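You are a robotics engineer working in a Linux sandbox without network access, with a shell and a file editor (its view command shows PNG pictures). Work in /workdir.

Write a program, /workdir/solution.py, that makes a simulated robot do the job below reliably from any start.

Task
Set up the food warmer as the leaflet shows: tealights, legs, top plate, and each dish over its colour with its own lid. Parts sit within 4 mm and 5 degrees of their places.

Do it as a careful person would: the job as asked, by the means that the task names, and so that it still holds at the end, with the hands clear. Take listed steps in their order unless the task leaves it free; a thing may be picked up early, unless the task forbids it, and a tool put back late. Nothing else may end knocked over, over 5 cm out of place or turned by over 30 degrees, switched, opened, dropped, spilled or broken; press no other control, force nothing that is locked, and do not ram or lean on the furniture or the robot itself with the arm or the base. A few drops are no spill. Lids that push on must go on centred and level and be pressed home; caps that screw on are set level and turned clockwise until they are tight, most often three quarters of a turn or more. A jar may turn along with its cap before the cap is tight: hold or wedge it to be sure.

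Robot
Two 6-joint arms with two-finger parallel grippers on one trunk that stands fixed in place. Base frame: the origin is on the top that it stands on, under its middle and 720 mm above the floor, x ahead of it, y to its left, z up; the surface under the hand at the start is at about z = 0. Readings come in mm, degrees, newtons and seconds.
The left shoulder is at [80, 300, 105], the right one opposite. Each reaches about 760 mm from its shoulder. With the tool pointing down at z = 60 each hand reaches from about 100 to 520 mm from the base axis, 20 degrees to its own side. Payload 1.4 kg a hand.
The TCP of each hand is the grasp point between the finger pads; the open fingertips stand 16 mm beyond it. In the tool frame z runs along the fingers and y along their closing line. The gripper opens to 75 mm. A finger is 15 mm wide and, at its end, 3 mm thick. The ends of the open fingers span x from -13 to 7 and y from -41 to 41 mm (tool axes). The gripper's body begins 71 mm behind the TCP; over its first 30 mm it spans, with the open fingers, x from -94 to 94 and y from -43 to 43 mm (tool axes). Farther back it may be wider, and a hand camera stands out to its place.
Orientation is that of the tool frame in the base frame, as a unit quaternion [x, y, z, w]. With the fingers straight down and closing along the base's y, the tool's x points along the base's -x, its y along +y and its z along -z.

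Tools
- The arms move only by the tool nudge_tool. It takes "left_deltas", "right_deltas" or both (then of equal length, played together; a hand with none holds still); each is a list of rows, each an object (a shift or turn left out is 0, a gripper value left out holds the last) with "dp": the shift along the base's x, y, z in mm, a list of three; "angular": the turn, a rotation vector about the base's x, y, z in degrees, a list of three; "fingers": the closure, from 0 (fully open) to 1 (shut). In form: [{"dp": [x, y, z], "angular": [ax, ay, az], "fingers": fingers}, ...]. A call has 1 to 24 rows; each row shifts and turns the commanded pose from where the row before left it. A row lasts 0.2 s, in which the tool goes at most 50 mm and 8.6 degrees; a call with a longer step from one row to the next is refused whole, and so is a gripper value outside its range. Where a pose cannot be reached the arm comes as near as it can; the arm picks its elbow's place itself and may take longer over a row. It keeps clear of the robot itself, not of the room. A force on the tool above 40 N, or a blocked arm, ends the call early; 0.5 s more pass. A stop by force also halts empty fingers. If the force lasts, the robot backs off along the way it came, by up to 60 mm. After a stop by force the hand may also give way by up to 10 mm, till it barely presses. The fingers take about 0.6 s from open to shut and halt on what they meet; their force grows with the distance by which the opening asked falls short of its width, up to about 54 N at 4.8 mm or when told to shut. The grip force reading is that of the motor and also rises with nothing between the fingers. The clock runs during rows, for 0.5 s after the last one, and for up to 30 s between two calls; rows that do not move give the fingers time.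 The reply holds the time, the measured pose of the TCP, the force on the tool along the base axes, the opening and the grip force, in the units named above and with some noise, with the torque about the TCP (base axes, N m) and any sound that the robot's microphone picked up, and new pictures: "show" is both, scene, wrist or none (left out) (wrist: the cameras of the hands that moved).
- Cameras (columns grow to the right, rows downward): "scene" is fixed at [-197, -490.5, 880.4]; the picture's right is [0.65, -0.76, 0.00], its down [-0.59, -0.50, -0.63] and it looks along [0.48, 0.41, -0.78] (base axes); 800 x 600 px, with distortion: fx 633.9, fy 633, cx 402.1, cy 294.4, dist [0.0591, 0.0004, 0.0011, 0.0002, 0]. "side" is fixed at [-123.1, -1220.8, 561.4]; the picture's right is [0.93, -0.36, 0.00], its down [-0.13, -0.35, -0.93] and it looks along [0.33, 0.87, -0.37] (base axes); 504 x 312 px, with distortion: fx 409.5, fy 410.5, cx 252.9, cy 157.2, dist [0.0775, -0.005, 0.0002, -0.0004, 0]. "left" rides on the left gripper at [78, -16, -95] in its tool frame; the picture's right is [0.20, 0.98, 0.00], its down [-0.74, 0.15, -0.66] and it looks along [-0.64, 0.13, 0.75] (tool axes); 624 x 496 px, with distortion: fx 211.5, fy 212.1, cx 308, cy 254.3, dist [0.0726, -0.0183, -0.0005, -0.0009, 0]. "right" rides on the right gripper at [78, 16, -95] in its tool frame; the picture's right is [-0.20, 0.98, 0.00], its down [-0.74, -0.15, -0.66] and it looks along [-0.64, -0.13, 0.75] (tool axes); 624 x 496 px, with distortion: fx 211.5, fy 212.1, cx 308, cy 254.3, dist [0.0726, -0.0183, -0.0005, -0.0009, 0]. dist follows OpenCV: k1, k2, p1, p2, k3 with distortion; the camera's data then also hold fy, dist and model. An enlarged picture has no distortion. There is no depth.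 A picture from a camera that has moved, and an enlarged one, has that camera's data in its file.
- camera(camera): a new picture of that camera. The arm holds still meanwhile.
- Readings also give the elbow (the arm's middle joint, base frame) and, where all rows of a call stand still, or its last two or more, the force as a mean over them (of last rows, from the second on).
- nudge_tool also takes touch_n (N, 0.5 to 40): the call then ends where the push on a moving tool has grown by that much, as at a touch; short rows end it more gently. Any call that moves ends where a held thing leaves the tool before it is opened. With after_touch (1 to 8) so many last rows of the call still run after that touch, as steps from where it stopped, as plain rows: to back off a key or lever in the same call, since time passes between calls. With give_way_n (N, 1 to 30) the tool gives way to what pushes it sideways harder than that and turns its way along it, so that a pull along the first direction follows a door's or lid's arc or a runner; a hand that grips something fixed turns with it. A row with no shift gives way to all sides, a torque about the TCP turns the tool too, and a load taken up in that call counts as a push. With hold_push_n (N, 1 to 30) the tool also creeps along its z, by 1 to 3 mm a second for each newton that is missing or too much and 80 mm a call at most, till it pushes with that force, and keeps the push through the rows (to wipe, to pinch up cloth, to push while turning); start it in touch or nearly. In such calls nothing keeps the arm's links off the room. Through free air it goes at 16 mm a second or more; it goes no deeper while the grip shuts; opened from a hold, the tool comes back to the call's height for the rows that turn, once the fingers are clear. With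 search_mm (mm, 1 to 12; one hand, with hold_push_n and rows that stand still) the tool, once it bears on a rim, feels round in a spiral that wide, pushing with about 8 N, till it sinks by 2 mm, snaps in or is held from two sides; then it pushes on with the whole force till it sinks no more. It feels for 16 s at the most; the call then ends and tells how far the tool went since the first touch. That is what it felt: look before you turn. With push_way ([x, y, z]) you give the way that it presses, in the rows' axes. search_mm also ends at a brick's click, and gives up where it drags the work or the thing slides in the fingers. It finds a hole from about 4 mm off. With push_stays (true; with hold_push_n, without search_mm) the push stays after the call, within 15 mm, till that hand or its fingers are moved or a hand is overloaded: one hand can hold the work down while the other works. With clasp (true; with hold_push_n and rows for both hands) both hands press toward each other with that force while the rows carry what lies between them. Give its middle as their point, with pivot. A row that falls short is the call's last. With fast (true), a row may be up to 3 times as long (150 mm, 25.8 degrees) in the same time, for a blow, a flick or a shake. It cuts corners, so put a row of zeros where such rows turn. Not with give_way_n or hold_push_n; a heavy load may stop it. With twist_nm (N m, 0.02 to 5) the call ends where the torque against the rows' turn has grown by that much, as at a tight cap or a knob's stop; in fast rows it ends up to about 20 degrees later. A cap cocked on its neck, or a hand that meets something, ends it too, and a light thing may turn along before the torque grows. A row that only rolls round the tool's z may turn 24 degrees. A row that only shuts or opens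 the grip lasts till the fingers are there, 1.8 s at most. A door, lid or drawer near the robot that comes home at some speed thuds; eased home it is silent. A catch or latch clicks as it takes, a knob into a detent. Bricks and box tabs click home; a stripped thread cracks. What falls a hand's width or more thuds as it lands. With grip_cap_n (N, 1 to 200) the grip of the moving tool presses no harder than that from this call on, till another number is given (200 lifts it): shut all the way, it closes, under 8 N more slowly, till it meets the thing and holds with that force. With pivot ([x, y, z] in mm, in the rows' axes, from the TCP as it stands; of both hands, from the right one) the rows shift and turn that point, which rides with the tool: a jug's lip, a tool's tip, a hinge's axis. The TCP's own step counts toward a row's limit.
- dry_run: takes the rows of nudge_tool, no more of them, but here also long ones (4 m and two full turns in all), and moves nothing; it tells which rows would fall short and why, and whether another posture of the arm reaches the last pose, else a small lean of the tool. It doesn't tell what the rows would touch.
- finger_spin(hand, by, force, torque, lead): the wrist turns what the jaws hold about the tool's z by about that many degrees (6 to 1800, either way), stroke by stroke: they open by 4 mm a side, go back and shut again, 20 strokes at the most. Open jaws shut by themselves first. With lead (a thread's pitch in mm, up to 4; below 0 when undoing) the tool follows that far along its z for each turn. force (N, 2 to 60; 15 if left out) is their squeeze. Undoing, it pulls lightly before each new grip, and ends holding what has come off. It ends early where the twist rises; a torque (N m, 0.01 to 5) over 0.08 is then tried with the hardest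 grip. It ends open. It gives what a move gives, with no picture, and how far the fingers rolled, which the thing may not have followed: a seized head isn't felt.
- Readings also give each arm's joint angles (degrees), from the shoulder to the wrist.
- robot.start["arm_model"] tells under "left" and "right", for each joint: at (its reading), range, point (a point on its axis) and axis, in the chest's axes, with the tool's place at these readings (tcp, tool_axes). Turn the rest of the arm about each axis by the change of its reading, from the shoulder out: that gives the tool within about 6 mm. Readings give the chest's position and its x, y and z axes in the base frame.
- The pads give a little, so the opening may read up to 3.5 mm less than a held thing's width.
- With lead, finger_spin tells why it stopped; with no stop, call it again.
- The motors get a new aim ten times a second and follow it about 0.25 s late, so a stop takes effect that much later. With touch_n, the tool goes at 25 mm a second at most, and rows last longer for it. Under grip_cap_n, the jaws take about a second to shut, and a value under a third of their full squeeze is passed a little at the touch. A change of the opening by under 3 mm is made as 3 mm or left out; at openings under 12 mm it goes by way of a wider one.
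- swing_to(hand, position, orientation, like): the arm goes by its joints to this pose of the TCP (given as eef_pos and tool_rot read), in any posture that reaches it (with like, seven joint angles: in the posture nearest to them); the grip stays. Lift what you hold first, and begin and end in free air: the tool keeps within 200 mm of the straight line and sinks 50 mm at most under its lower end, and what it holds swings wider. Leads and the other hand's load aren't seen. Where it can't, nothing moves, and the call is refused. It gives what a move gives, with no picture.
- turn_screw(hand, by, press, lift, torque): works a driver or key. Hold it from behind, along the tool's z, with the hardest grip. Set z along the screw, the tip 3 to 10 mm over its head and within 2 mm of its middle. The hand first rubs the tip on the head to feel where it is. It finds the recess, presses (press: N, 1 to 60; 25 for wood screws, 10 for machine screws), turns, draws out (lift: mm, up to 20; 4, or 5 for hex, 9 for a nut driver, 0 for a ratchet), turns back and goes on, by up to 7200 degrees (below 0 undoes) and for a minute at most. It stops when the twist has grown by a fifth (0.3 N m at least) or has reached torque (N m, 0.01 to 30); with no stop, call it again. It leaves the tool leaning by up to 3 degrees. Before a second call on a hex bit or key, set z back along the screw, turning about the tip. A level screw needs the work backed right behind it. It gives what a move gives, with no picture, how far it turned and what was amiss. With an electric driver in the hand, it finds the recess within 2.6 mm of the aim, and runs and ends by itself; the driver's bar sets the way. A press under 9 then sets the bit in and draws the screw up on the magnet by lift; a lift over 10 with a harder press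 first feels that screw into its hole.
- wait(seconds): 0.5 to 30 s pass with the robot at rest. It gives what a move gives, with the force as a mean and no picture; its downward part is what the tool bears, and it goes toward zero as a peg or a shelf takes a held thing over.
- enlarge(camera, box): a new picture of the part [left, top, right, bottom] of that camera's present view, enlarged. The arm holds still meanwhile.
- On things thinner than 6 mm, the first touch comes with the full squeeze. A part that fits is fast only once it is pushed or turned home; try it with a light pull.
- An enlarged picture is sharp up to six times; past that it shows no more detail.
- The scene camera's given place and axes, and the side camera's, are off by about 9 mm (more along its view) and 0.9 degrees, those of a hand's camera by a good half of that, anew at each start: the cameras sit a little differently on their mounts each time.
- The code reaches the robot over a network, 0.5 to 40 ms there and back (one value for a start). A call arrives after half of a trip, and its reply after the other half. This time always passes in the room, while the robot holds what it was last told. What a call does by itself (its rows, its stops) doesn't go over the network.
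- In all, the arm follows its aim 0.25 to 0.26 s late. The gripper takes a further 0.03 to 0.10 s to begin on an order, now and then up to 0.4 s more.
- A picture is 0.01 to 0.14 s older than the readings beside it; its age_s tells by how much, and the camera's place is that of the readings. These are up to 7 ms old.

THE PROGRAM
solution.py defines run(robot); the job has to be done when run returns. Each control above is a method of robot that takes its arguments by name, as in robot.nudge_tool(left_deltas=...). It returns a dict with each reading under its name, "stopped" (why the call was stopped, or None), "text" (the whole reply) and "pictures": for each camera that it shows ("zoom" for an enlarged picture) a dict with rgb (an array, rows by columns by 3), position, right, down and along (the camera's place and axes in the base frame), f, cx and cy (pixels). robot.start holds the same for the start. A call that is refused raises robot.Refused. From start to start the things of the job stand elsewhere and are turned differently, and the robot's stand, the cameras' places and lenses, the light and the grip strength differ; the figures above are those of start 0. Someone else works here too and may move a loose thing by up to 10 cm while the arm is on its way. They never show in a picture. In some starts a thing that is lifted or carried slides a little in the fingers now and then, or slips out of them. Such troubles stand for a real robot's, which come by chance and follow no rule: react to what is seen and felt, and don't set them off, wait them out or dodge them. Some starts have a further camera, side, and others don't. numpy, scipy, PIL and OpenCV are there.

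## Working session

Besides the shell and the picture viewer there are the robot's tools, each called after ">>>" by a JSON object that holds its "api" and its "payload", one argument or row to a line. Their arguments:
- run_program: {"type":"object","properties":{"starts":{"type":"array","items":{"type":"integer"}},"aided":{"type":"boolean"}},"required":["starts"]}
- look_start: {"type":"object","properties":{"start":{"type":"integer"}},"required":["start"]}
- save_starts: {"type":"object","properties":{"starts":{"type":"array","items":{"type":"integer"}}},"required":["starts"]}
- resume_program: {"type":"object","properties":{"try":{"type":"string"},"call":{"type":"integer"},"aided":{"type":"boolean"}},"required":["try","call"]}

Start 0 reads:
t: 0.0
left_eef_pos: [396.5, 297.1, 113.9]
left_tool_rot: [0.0, 1.0, -0.002, -0.012]
left_wrist_force: [0.1, -0.3, 0.3]
left_ft_torque: [-0.03, 0.01, 0.02]
left_opening: 75.0
left_gripper_force: 0.0
left_joint angles: [0.4, 25.7, 0.0, 75.8, 79.9, 89.8, 0.4]
left_elbow: [193.9, 299.1, 343.1]
right_eef_pos: [397.2, -296.8, 120.8]
right_tool_rot: [0.0, 1.0, 0.002, -0.016]
right_wrist_force: [0.0, -0.4, -0.2]
right_ft_torque: [0.03, 0.01, 0.02]
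right_opening: 75.0
right_gripper_force: 0.1
right_joint angles: [0.4, 26.4, 0.0, 73.2, 82.2, 89.8, 0.3]
right_elbow: [197.0, -298.9, 341.0]
chest position: [-0.1, 0.0, 104.9]
chest axes: [[1.0, 0.0, 0.0], [0.0, 1.0, 0.0], [0.0, 0.0, 1.0]]
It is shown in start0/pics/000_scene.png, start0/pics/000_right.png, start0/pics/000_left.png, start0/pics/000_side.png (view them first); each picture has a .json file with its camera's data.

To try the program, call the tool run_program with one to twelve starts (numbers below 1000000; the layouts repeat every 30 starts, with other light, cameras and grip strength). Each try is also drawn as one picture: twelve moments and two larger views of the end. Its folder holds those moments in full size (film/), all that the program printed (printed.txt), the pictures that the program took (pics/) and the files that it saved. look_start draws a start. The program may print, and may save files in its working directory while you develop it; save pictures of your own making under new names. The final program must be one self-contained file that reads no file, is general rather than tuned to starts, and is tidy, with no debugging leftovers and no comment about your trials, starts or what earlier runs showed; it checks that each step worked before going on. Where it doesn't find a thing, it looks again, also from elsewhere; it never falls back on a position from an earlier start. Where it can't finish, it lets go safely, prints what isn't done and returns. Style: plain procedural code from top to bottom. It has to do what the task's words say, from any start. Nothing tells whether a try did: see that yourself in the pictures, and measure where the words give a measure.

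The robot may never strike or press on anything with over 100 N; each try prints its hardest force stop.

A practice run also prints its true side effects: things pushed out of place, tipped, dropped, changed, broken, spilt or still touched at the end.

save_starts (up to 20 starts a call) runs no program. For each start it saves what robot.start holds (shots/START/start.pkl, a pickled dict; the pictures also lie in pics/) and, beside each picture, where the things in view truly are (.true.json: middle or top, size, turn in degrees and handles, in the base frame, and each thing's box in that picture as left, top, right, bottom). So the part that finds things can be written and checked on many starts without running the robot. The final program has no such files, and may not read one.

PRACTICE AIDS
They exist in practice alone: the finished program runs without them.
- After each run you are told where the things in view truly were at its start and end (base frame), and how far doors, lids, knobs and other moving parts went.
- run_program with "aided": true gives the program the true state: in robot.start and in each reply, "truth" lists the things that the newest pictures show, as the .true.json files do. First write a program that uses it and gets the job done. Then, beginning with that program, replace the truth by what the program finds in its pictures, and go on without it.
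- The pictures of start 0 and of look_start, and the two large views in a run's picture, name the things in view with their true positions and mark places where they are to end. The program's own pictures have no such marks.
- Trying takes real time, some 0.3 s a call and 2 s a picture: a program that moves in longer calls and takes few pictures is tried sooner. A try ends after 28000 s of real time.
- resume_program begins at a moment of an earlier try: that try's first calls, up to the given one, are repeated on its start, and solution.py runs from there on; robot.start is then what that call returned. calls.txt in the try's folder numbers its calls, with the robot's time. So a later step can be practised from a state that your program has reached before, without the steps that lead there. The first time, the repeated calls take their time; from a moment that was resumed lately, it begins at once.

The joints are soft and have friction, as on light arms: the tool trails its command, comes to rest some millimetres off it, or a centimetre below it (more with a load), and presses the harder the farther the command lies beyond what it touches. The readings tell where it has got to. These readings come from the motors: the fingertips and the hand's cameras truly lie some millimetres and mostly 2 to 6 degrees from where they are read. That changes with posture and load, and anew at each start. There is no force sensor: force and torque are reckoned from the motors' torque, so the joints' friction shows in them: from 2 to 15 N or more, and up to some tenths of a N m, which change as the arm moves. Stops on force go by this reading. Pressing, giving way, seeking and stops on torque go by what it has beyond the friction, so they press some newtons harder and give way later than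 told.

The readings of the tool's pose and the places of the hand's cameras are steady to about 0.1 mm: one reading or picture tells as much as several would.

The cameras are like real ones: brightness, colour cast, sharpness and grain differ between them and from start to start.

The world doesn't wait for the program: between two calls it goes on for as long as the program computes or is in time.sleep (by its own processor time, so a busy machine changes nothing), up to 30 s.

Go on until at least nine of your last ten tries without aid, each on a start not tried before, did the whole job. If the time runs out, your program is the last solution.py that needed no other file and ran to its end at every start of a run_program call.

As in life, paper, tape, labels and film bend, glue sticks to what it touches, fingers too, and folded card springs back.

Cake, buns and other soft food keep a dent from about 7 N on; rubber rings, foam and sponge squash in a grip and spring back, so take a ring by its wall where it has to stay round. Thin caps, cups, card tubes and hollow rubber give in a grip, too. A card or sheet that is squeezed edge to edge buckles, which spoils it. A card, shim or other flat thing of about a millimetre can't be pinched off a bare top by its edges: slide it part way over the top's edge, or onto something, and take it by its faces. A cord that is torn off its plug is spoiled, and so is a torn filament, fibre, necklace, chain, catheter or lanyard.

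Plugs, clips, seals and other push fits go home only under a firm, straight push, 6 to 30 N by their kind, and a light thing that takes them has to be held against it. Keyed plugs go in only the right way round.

```bash
cd /workdir && ls -laR . | head -50 && nproc && free -g && python3 -c "import cv2, numpy, scipy; print(cv2.__version__, numpy.__version__, scipy.__version__)"
```

```text
.:
total 16
drwxr-xr-x  4 agent agent 4096 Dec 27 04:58 .
drwxr-xr-x 22 root  root  4096 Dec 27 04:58 ..
drwxr-xr-x  2 agent agent 4096 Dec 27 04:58 pics
drwxr-xr-x  3 agent agent 4096 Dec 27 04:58 start0

./pics:
total 8
drwxr-xr-x 2 agent agent 4096 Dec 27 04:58 .
drwxr-xr-x 4 agent agent 4096 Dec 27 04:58 ..

./start0:
total 12
drwxr-xr-x 3 agent agent 4096 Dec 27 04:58 .
drwxr-xr-x 4 agent agent 4096 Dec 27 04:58 ..
drwxr-xr-x 2 agent agent 4096 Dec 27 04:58 pics

./start0/pics:
total 1672
drwxr-xr-x 2 agent agent   4096 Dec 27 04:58 .
drwxr-xr-x 3 agent agent   4096 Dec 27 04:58 ..
-rw-r--r-- 1 agent agent    275 Jan  1  1970 000_left.json
-rw-r--r-- 1 agent agent 409289 Jan  1  1970 000_left.png
-rw-r--r-- 1 agent agent    276 Jan  1  1970 000_right.json
-rw-r--r-- 1 agent agent 439403 Jan  1  1970 000_right.png
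-rw-r--r-- 1 agent agent    273 Jan  1  1970 000_scene.json
-rw-r--r-- 1 agent agent 579743 Jan  1  1970 000_scene.png
-rw-r--r-- 1 agent agent    276 Jan  1  1970 000_side.json
-rw-r--r-- 1 agent agent 253802 Jan  1  1970 000_side.png
2
               total        used        free      shared  buff/cache   available
Mem:               3           0           3           0           0           3
Swap:              0           0           0
4.12.0 2.3.5 1.16.1
```

View /workdir/start0/pics/000_scene.png

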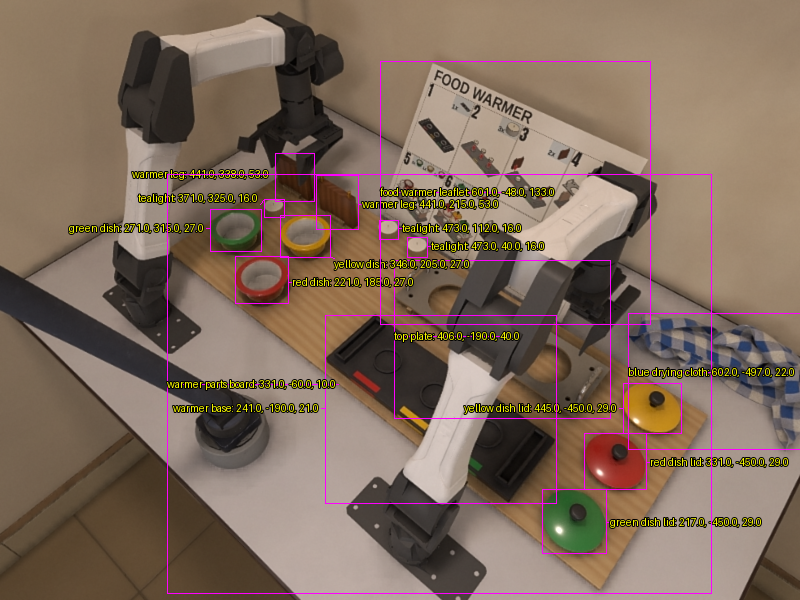

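View /workdir/start0/pics/000_right.png

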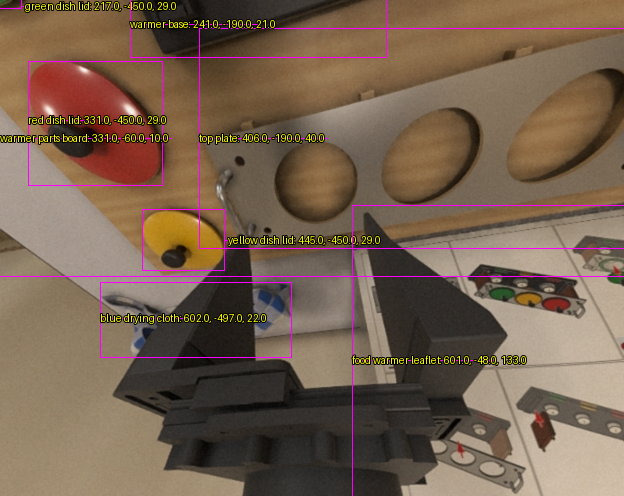

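View /workdir/start0/pics/000_left.png

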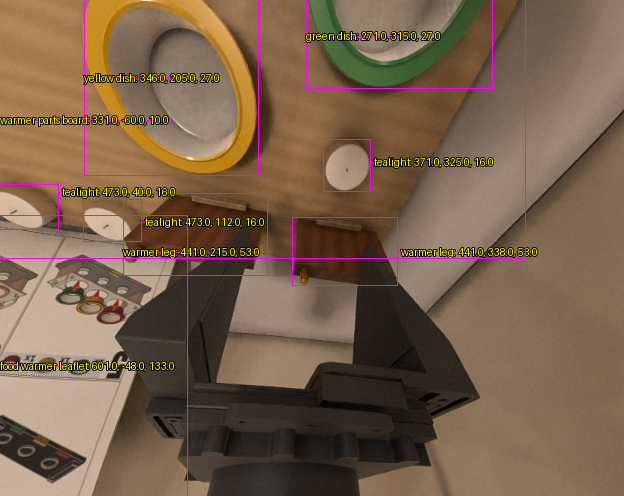

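View /workdir/start0/pics/000_side.png

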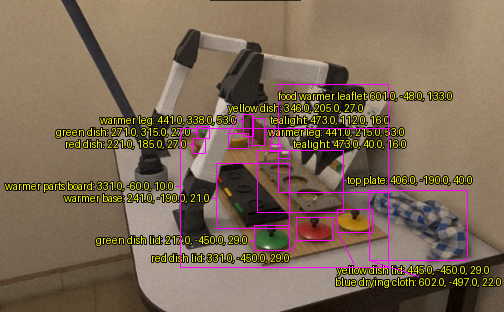

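>>> {"api": "save_starts", "payload": {
  "starts": [0,1,2,3,4,5,6,7,8,9,10,11,12,13,14,15,16,17,18,19]
}}

```text
shots/0: start.pkl, pics/000_scene.true.json, pics/000_right.true.json, pics/000_left.true.json, pics/000_side.true.json
shots/1: start.pkl, pics/000_scene.true.json, pics/000_right.true.json, pics/000_left.true.json, pics/000_side.true.json
shots/2: start.pkl, pics/000_scene.true.json, pics/000_right.true.json, pics/000_left.true.json, pics/000_side.true.json
shots/3: start.pkl, pics/000_scene.true.json, pics/000_right.true.json, pics/000_left.true.json, pics/000_side.true.json
shots/4: start.pkl, pics/000_scene.true.json, pics/000_right.true.json, pics/000_left.true.json, pics/000_side.true.json
shots/5: start.pkl, pics/000_scene.true.json, pics/000_right.true.json, pics/000_left.true.json, pics/000_side.true.json
shots/6: start.pkl, pics/000_scene.true.json, pics/000_right.true.json, pics/000_left.true.json, pics/000_side.true.json
shots/7: start.pkl, pics/000_scene.true.json, pics/000_right.true.json, pics/000_left.true.json, pics/000_side.true.json
shots/8: start.pkl, pics/000_scene.true.json, pics/000_right.true.json, pics/000_left.true.json, pics/000_side.true.json
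shots/9: start.pkl, pics/000_scene.true.json, pics/000_right.true.json, pics/000_left.true.json, pics/000_side.true.json
shots/10: start.pkl, pics/000_scene.true.json, pics/000_right.true.json, pics/000_left.true.json, pics/000_side.true.json
shots/11: start.pkl, pics/000_scene.true.json, pics/000_right.true.json, pics/000_left.true.json, pics/000_side.true.json
shots/12: start.pkl, pics/000_scene.true.json, pics/000_right.true.json, pics/000_left.true.json, pics/000_side.true.json
shots/13: start.pkl, pics/000_scene.true.json, pics/000_right.true.json, pics/000_left.true.json, pics/000_side.true.json
shots/14: start.pkl, pics/000_scene.true.json, pics/000_right.true.json, pics/000_left.true.json, pics/000_side.true.json
shots/15: start.pkl, pics/000_scene.true.json, pics/000_right.true.json, pics/000_left.true.json, pics/000_side.true.json
shots/16: start.pkl, pics/000_scene.true.json, pics/000_right.true.json, pics/000_left.true.json, pics/000_side.true.json
shots/17: start.pkl, pics/000_scene.true.json, pics/000_right.true.json, pics/000_left.true.json, pics/000_side.true.json
shots/18: start.pkl, pics/000_scene.true.json, pics/000_right.true.json, pics/000_left.true.json, pics/000_side.true.json
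shots/19: start.pkl, pics/000_scene.true.json, pics/000_right.true.json, pics/000_left.true.json, pics/000_side.true.json
```

```bash
cd /workdir && cat start0/pics/*.json; ls -R shots | head -40
```

```text
{"position": [320.8, 281.1, 210.9], "right": [-0.2027, 0.9792, 0.0014], "down": [0.7536, 0.1551, 0.6389], "along": [0.6253, 0.1305, -0.7693], "f": 211.5, "cx": 308.0, "cy": 254.3, "fy": 212.1, "dist": [0.0726, -0.0183, -0.0005, -0.0009, 0], "model": "radial", "age_s": 0.078}{"position": [322.7, -281.0, 218.0], "right": [0.2025, 0.9792, -0.003], "down": [0.7584, -0.1548, 0.6332], "along": [0.6196, -0.1304, -0.774], "f": 211.5, "cx": 308.0, "cy": 254.3, "fy": 212.1, "dist": [0.0726, -0.0183, -0.0005, -0.0009, 0], "model": "radial", "age_s": 0.089}{"position": [-197.0, -490.5, 880.4], "right": [0.6508, -0.7593, 0.0], "down": [-0.5891, -0.5049, -0.6309], "along": [0.479, 0.4106, -0.7759], "f": 633.9, "cx": 402.1, "cy": 294.4, "fy": 633.0, "dist": [0.0591, 0.0004, 0.0011, 0.0002, 0], "model": "radial", "age_s": 0.092}{"position": [-123.1, -1220.8, 561.4], "right": [0.9342, -0.3566, 0.0], "down": [-0.1337, -0.3503, -0.9271], "along": [0.3306, 0.8661, -0.3749], "f": 409.5, "cx": 252.9, "cy": 157.2, "fy": 410.5, "dist": [0.0775, -0.005, 0.0002, -0.0004, 0], "model": "radial", "age_s": 0.095}shots:
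0
1
10
11
12
13
14
15
16
17
18
19
2
3
4
5
6
7
8
9

shots/0:
pics
start.pkl

shots/0/pics:
000_left.json
000_left.png
000_left.true.json
000_right.json
000_right.png
000_right.true.json
000_scene.json
000_scene.png
000_scene.true.json
000_side.json
000_side.png
000_side.true.json
```

>>> {"api": "save_starts", "payload": {
  "starts": [20,21,22,23,24,25,26,27,28,29,30,31,32,33,34,35,36,37,38,39]
}}

```text
shots/20: start.pkl, pics/000_scene.true.json, pics/000_right.true.json, pics/000_left.true.json, pics/000_side.true.json
shots/21: start.pkl, pics/000_scene.true.json, pics/000_right.true.json, pics/000_left.true.json, pics/000_side.true.json
shots/22: start.pkl, pics/000_scene.true.json, pics/000_right.true.json, pics/000_left.true.json, pics/000_side.true.json
shots/23: start.pkl, pics/000_scene.true.json, pics/000_right.true.json, pics/000_left.true.json, pics/000_side.true.json
shots/24: start.pkl, pics/000_scene.true.json, pics/000_right.true.json, pics/000_left.true.json, pics/000_side.true.json
shots/25: start.pkl, pics/000_scene.true.json, pics/000_right.true.json, pics/000_left.true.json, pics/000_side.true.json
shots/26: start.pkl, pics/000_scene.true.json, pics/000_right.true.json, pics/000_left.true.json, pics/000_side.true.json
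shots/27: start.pkl, pics/000_scene.true.json, pics/000_right.true.json, pics/000_left.true.json, pics/000_side.true.json
shots/28: start.pkl, pics/000_scene.true.json, pics/000_right.true.json, pics/000_left.true.json, pics/000_side.true.json
shots/29: start.pkl, pics/000_scene.true.json, pics/000_right.true.json, pics/000_left.true.json, pics/000_side.true.json
shots/30: start.pkl, pics/000_scene.true.json, pics/000_right.true.json, pics/000_left.true.json, pics/000_side.true.json
shots/31: start.pkl, pics/000_scene.true.json, pics/000_right.true.json, pics/000_left.true.json, pics/000_side.true.json
shots/32: start.pkl, pics/000_scene.true.json, pics/000_right.true.json, pics/000_left.true.json, pics/000_side.true.json
shots/33: start.pkl, pics/000_scene.true.json, pics/000_right.true.json, pics/000_left.true.json, pics/000_side.true.json
shots/34: start.pkl, pics/000_scene.true.json, pics/000_right.true.json, pics/000_left.true.json, pics/000_side.true.json
shots/35: start.pkl, pics/000_scene.true.json, pics/000_right.true.json, pics/000_left.true.json, pics/000_side.true.json
shots/36: start.pkl, pics/000_scene.true.json, pics/000_right.true.json, pics/000_left.true.json, pics/000_side.true.json
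shots/37: start.pkl, pics/000_scene.true.json, pics/000_right.true.json, pics/000_left.true.json, pics/000_side.true.json
shots/38: start.pkl, pics/000_scene.true.json, pics/000_right.true.json, pics/000_left.true.json, pics/000_side.true.json
shots/39: start.pkl, pics/000_scene.true.json, pics/000_right.true.json, pics/000_left.true.json, pics/000_side.true.json
```

```bash
cd /workdir && cat shots/0/pics/000_scene.true.json; python3 -c "
import pickle
s=pickle.load(open('shots/0/start.pkl','rb'))
for k,v in s.items():
    if k=='pictures':
        for c,p in v.items():
            print(c,{a:(b.shape if hasattr(b,'shape') else b) for a,b in p.items()})
    else: print(k,repr(v))
"
```

```text
{"time_s": 0.0, "things": [{"name": "warmer leg", "centre": [441.0, 215.0, 53.0], "size": [14.0, 90.0, 89.0], "yaw": 0.0, "tilt": 0, "foot_top_z": [8.0, 97.0], "box": [316, 175, 358, 229]}, {"name": "warmer leg", "centre": [441.0, 338.0, 53.0], "size": [14.0, 90.0, 89.0], "yaw": 0.0, "tilt": 0, "foot_top_z": [8.0, 97.0], "box": [275, 153, 314, 201]}, {"name": "top plate", "centre": [406.0, -190.0, 40.0], "size": [360.0, 112.0, 40.0], "yaw": -90.0, "tilt": 0, "foot_top_z": [20.0, 60.0], "handles": [[406.0, -18.0, 54.0], [406.0, -362.0, 54.0]], "box": [394, 260, 610, 418]}, {"name": "tealight", "centre": [473.0, 40.0, 16.0], "size": [38.0, 38.0, 16.0], "yaw": -90.0, "tilt": 0, "foot_top_z": [8.0, 24.0], "box": [407, 237, 427, 257]}, {"name": "red dish", "centre": [221.0, 185.0, 27.0], "size": [92.0, 92.0, 38.0], "yaw": -90.0, "tilt": 0, "foot_top_z": [8.0, 46.0], "box": [235, 256, 288, 303]}, {"name": "red dish lid", "centre": [331.0, -450.0, 29.0], "size": [84.0, 84.0, 42.0], "yaw": -90.0, "tilt": 0, "foot_top_z": [8.0, 50.0], "handles": [[331.0, -450.0, 45.0]], "box": [584, 433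, 646, 489]}, {"name": "tealight", "centre": [473.0, 112.0, 16.0], "size": [38.0, 38.0, 16.0], "yaw": -90.0, "tilt": 0, "foot_top_z": [8.0, 24.0], "box": [379, 220, 398, 239]}, {"name": "yellow dish", "centre": [346.0, 205.0, 27.0], "size": [92.0, 92.0, 38.0], "yaw": -90.0, "tilt": 0, "foot_top_z": [8.0, 46.0], "box": [280, 215, 330, 257]}, {"name": "yellow dish lid", "centre": [445.0, -450.0, 29.0], "size": [84.0, 84.0, 42.0], "yaw": -90.0, "tilt": 0, "foot_top_z": [8.0, 50.0], "handles": [[445.0, -450.0, 45.0]], "box": [623, 383, 681, 433]}, {"name": "tealight", "centre": [371.0, 325.0, 16.0], "size": [38.0, 38.0, 16.0], "yaw": -90.0, "tilt": 0, "foot_top_z": [8.0, 24.0], "box": [264, 199, 284, 217]}, {"name": "green dish", "centre": [271.0, 315.0, 27.0], "size": [92.0, 92.0, 38.0], "yaw": -90.0, "tilt": 0, "foot_top_z": [8.0, 46.0], "box": [210, 209, 261, 251]}, {"name": "green dish lid", "centre": [217.0, -450.0, 29.0], "size": [84.0, 84.0, 42.0], "yaw": -90.0, "tilt": 0, "foot_top_z": [8.0, 50.0], "handles": [[217.0, -450.0, 45.0]], "box": [542, 489, 606, 553]}, {"name": "warmer base", "centre": [241.0, -190.0, 21.0], "size": [360.0, 120.0, 26.0], "yaw": -90.0, "tilt": 0, "foot_top_z": [8.0, 34.0], "box": [325, 315, 556, 503]}, {"name": "warmer parts board", "centre": [331.0, -60.0, 10.0], "size": [920.0, 330.0, 20.0], "yaw": -90.0, "tilt": 0, "foot_top_z": [0.0, 20.0], "box": [167, 174, 711, 593]}, {"name": "blue drying cloth", "centre": [602.0, -497.0, 22.0], "corners": [[602.0, -638.0, 21.0], [591.0, -365.0, 24.0], [557.0, -357.0, 1.0], [513.0, -625.0, 13.0]], "top_z": 69.0, "own_corners": [[544.0, -388.0, 1.0], [603.0, -503.0, 1.0], [513.0, -625.0, 13.0], [666.0, -511.0, 1.0]], "lies_open": 0.18, "box": [628, 313, 818, 449]}, {"name": "food warmer leaflet", "centre":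 [601.0, -48.0, 133.0], "size": [420.0, 193.0, 265.0], "yaw": -90.0, "tilt": 0, "foot_top_z": [0.0, 265.0], "box": [380, 61, 650, 324]}]}stopped None
text 't: 0.0\nleft_eef_pos: [396.5, 297.1, 113.9]\nleft_tool_rot: [0.0, 1.0, -0.002, -0.012]\nleft_wrist_force: [0.1, -0.3, 0.3]\nleft_ft_torque: [-0.03, 0.01, 0.02]\nleft_opening: 75.0\nleft_gripper_force: 0.0\nleft_joint angles: [0.4, 25.7, 0.0, 75.8, 79.9, 89.8, 0.4]\nleft_elbow: [193.9, 299.1, 343.1]\nright_eef_pos: [397.2, -296.8, 120.8]\nright_tool_rot: [0.0, 1.0, 0.002, -0.016]\nright_wrist_force: [0.0, -0.4, -0.2]\nright_ft_torque: [0.03, 0.01, 0.02]\nright_opening: 75.0\nright_gripper_force: 0.1\nright_joint angles: [0.4, 26.4, 0.0, 73.2, 82.2, 89.8, 0.3]\nright_elbow: [197.0, -298.9, 341.0]\nchest position: [-0.1, 0.0, 104.9]\nchest axes: [[1.0, 0.0, 0.0], [0.0, 1.0, 0.0], [0.0, 0.0, 1.0]]'
t 0.0
left_eef_pos [396.5, 297.1, 113.9]
left_tool_rot [0.0, 1.0, -0.002, -0.012]
left_wrist_force [0.1, -0.3, 0.3]
left_ft_torque [-0.03, 0.01, 0.02]
left_opening 75.0
left_gripper_force 0.0
left_joint angles [0.4, 25.7, 0.0, 75.8, 79.9, 89.8, 0.4]
left_elbow [193.9, 299.1, 343.1]
right_eef_pos [397.2, -296.8, 120.8]
right_tool_rot [0.0, 1.0, 0.002, -0.016]
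right_wrist_force [0.0, -0.4, -0.2]
right_ft_torque [0.03, 0.01, 0.02]
right_opening 75.0
right_gripper_force 0.1
right_joint angles [0.4, 26.4, 0.0, 73.2, 82.2, 89.8, 0.3]
right_elbow [197.0, -298.9, 341.0]
chest position [-0.1, 0.0, 104.9]
chest axes [[1.0, 0.0, 0.0], [0.0, 1.0, 0.0], [0.0, 0.0, 1.0]]
scene {'position': (3,), 'right': (3,), 'down': (3,), 'along': (3,), 'f': 633.9, 'cx': 402.1, 'cy': 294.4, 'fy': 633.0, 'dist': (5,), 'model': 'radial', 'age_s': 0.092, 'rgb': (600, 800, 3)}
right {'position': (3,), 'right': (3,), 'down': (3,), 'along': (3,), 'f': 211.5, 'cx': 308.0, 'cy': 254.3, 'fy': 212.1, 'dist': (5,), 'model': 'radial', 'age_s': 0.089, 'rgb': (496, 624, 3)}
left {'position': (3,), 'right': (3,), 'down': (3,), 'along': (3,), 'f': 211.5, 'cx': 308.0, 'cy': 254.3, 'fy': 212.1, 'dist': (5,), 'model': 'radial', 'age_s': 0.078, 'rgb': (496, 624, 3)}
side {'position': (3,), 'right': (3,), 'down': (3,), 'along': (3,), 'f': 409.5, 'cx': 252.9, 'cy': 157.2, 'fy': 410.5, 'dist': (5,), 'model': 'radial', 'age_s': 0.095, 'rgb': (312, 504, 3)}
arm_model {'left': {'at': [0.36, 25.68, 0.0, 75.82, 79.89, 89.79, 0.38], 'range': [[-148.0, 173.0], [-88.0, 118.0], [0.0, 0.0], [2.0, 175.0], [-88.0, 88.0], [2.0, 178.0], [-118.0, 118.0]], 'point': [[60.0, 300.0, -40.9], [80.0, 299.8, 0.0], [80.0, 299.8, 0.0], [194.4, 299.1, 238.0], [446.5, 297.5, 247.9], [484.1, 297.3, 172.9], [443.8, 297.4, 138.6]], 'axis': [[0.0, 0.0, -1.0], [0.0063, 1.0, 0.0], [0.0, 0.0, 0.0], [0.0063, 1.0, 0.0], [0.0063, 1.0, 0.0], [0.9997, -0.0063, -0.0244], [0.0244, 0.0035, 0.9997]], 'slides': [False, False, False, False, False, False, False], 'tcp': [396.6, 297.0, 8.7], 'tool_axes': [[-0.9997, -0.0003, 0.0244], [-0.0004, 1.0, -0.0035], [-0.0244, -0.0035, -0.9997]]}, 'right': {'at': [0.38, 26.42, 0.0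, 73.25, 82.19, 89.82, 0.33], 'range': [[-148.0, 173.0], [-88.0, 118.0], [0.0, 0.0], [2.0, 175.0], [-88.0, 88.0], [2.0, 178.0], [-118.0, 118.0]], 'point': [[60.0, -300.0, -40.9], [80.0, -299.8, 0.0], [80.0, -299.8, 0.0], [197.4, -299.1, 236.5], [449.0, -297.4, 254.5], [486.1, -297.2, 179.3], [445.5, -297.4, 145.3]], 'axis': [[0.0, 0.0, 1.0], [-0.0066, 1.0, 0.0], [0.0, 0.0, 0.0], [-0.0066, 1.0, 0.0], [-0.0066, 1.0, 0.0], [-0.9995, -0.0066, 0.0323], [-0.0324, 0.003, -0.9995]], 'slides': [False, False, False, False, False, False, False], 'tcp': [397.3, -297.0, 15.7], 'tool_axes': [[-0.9995, -0.0007, 0.0324], [-0.0006, 1.0, 0.003], [-0.0324, 0.003, -0.9995]]}}
```

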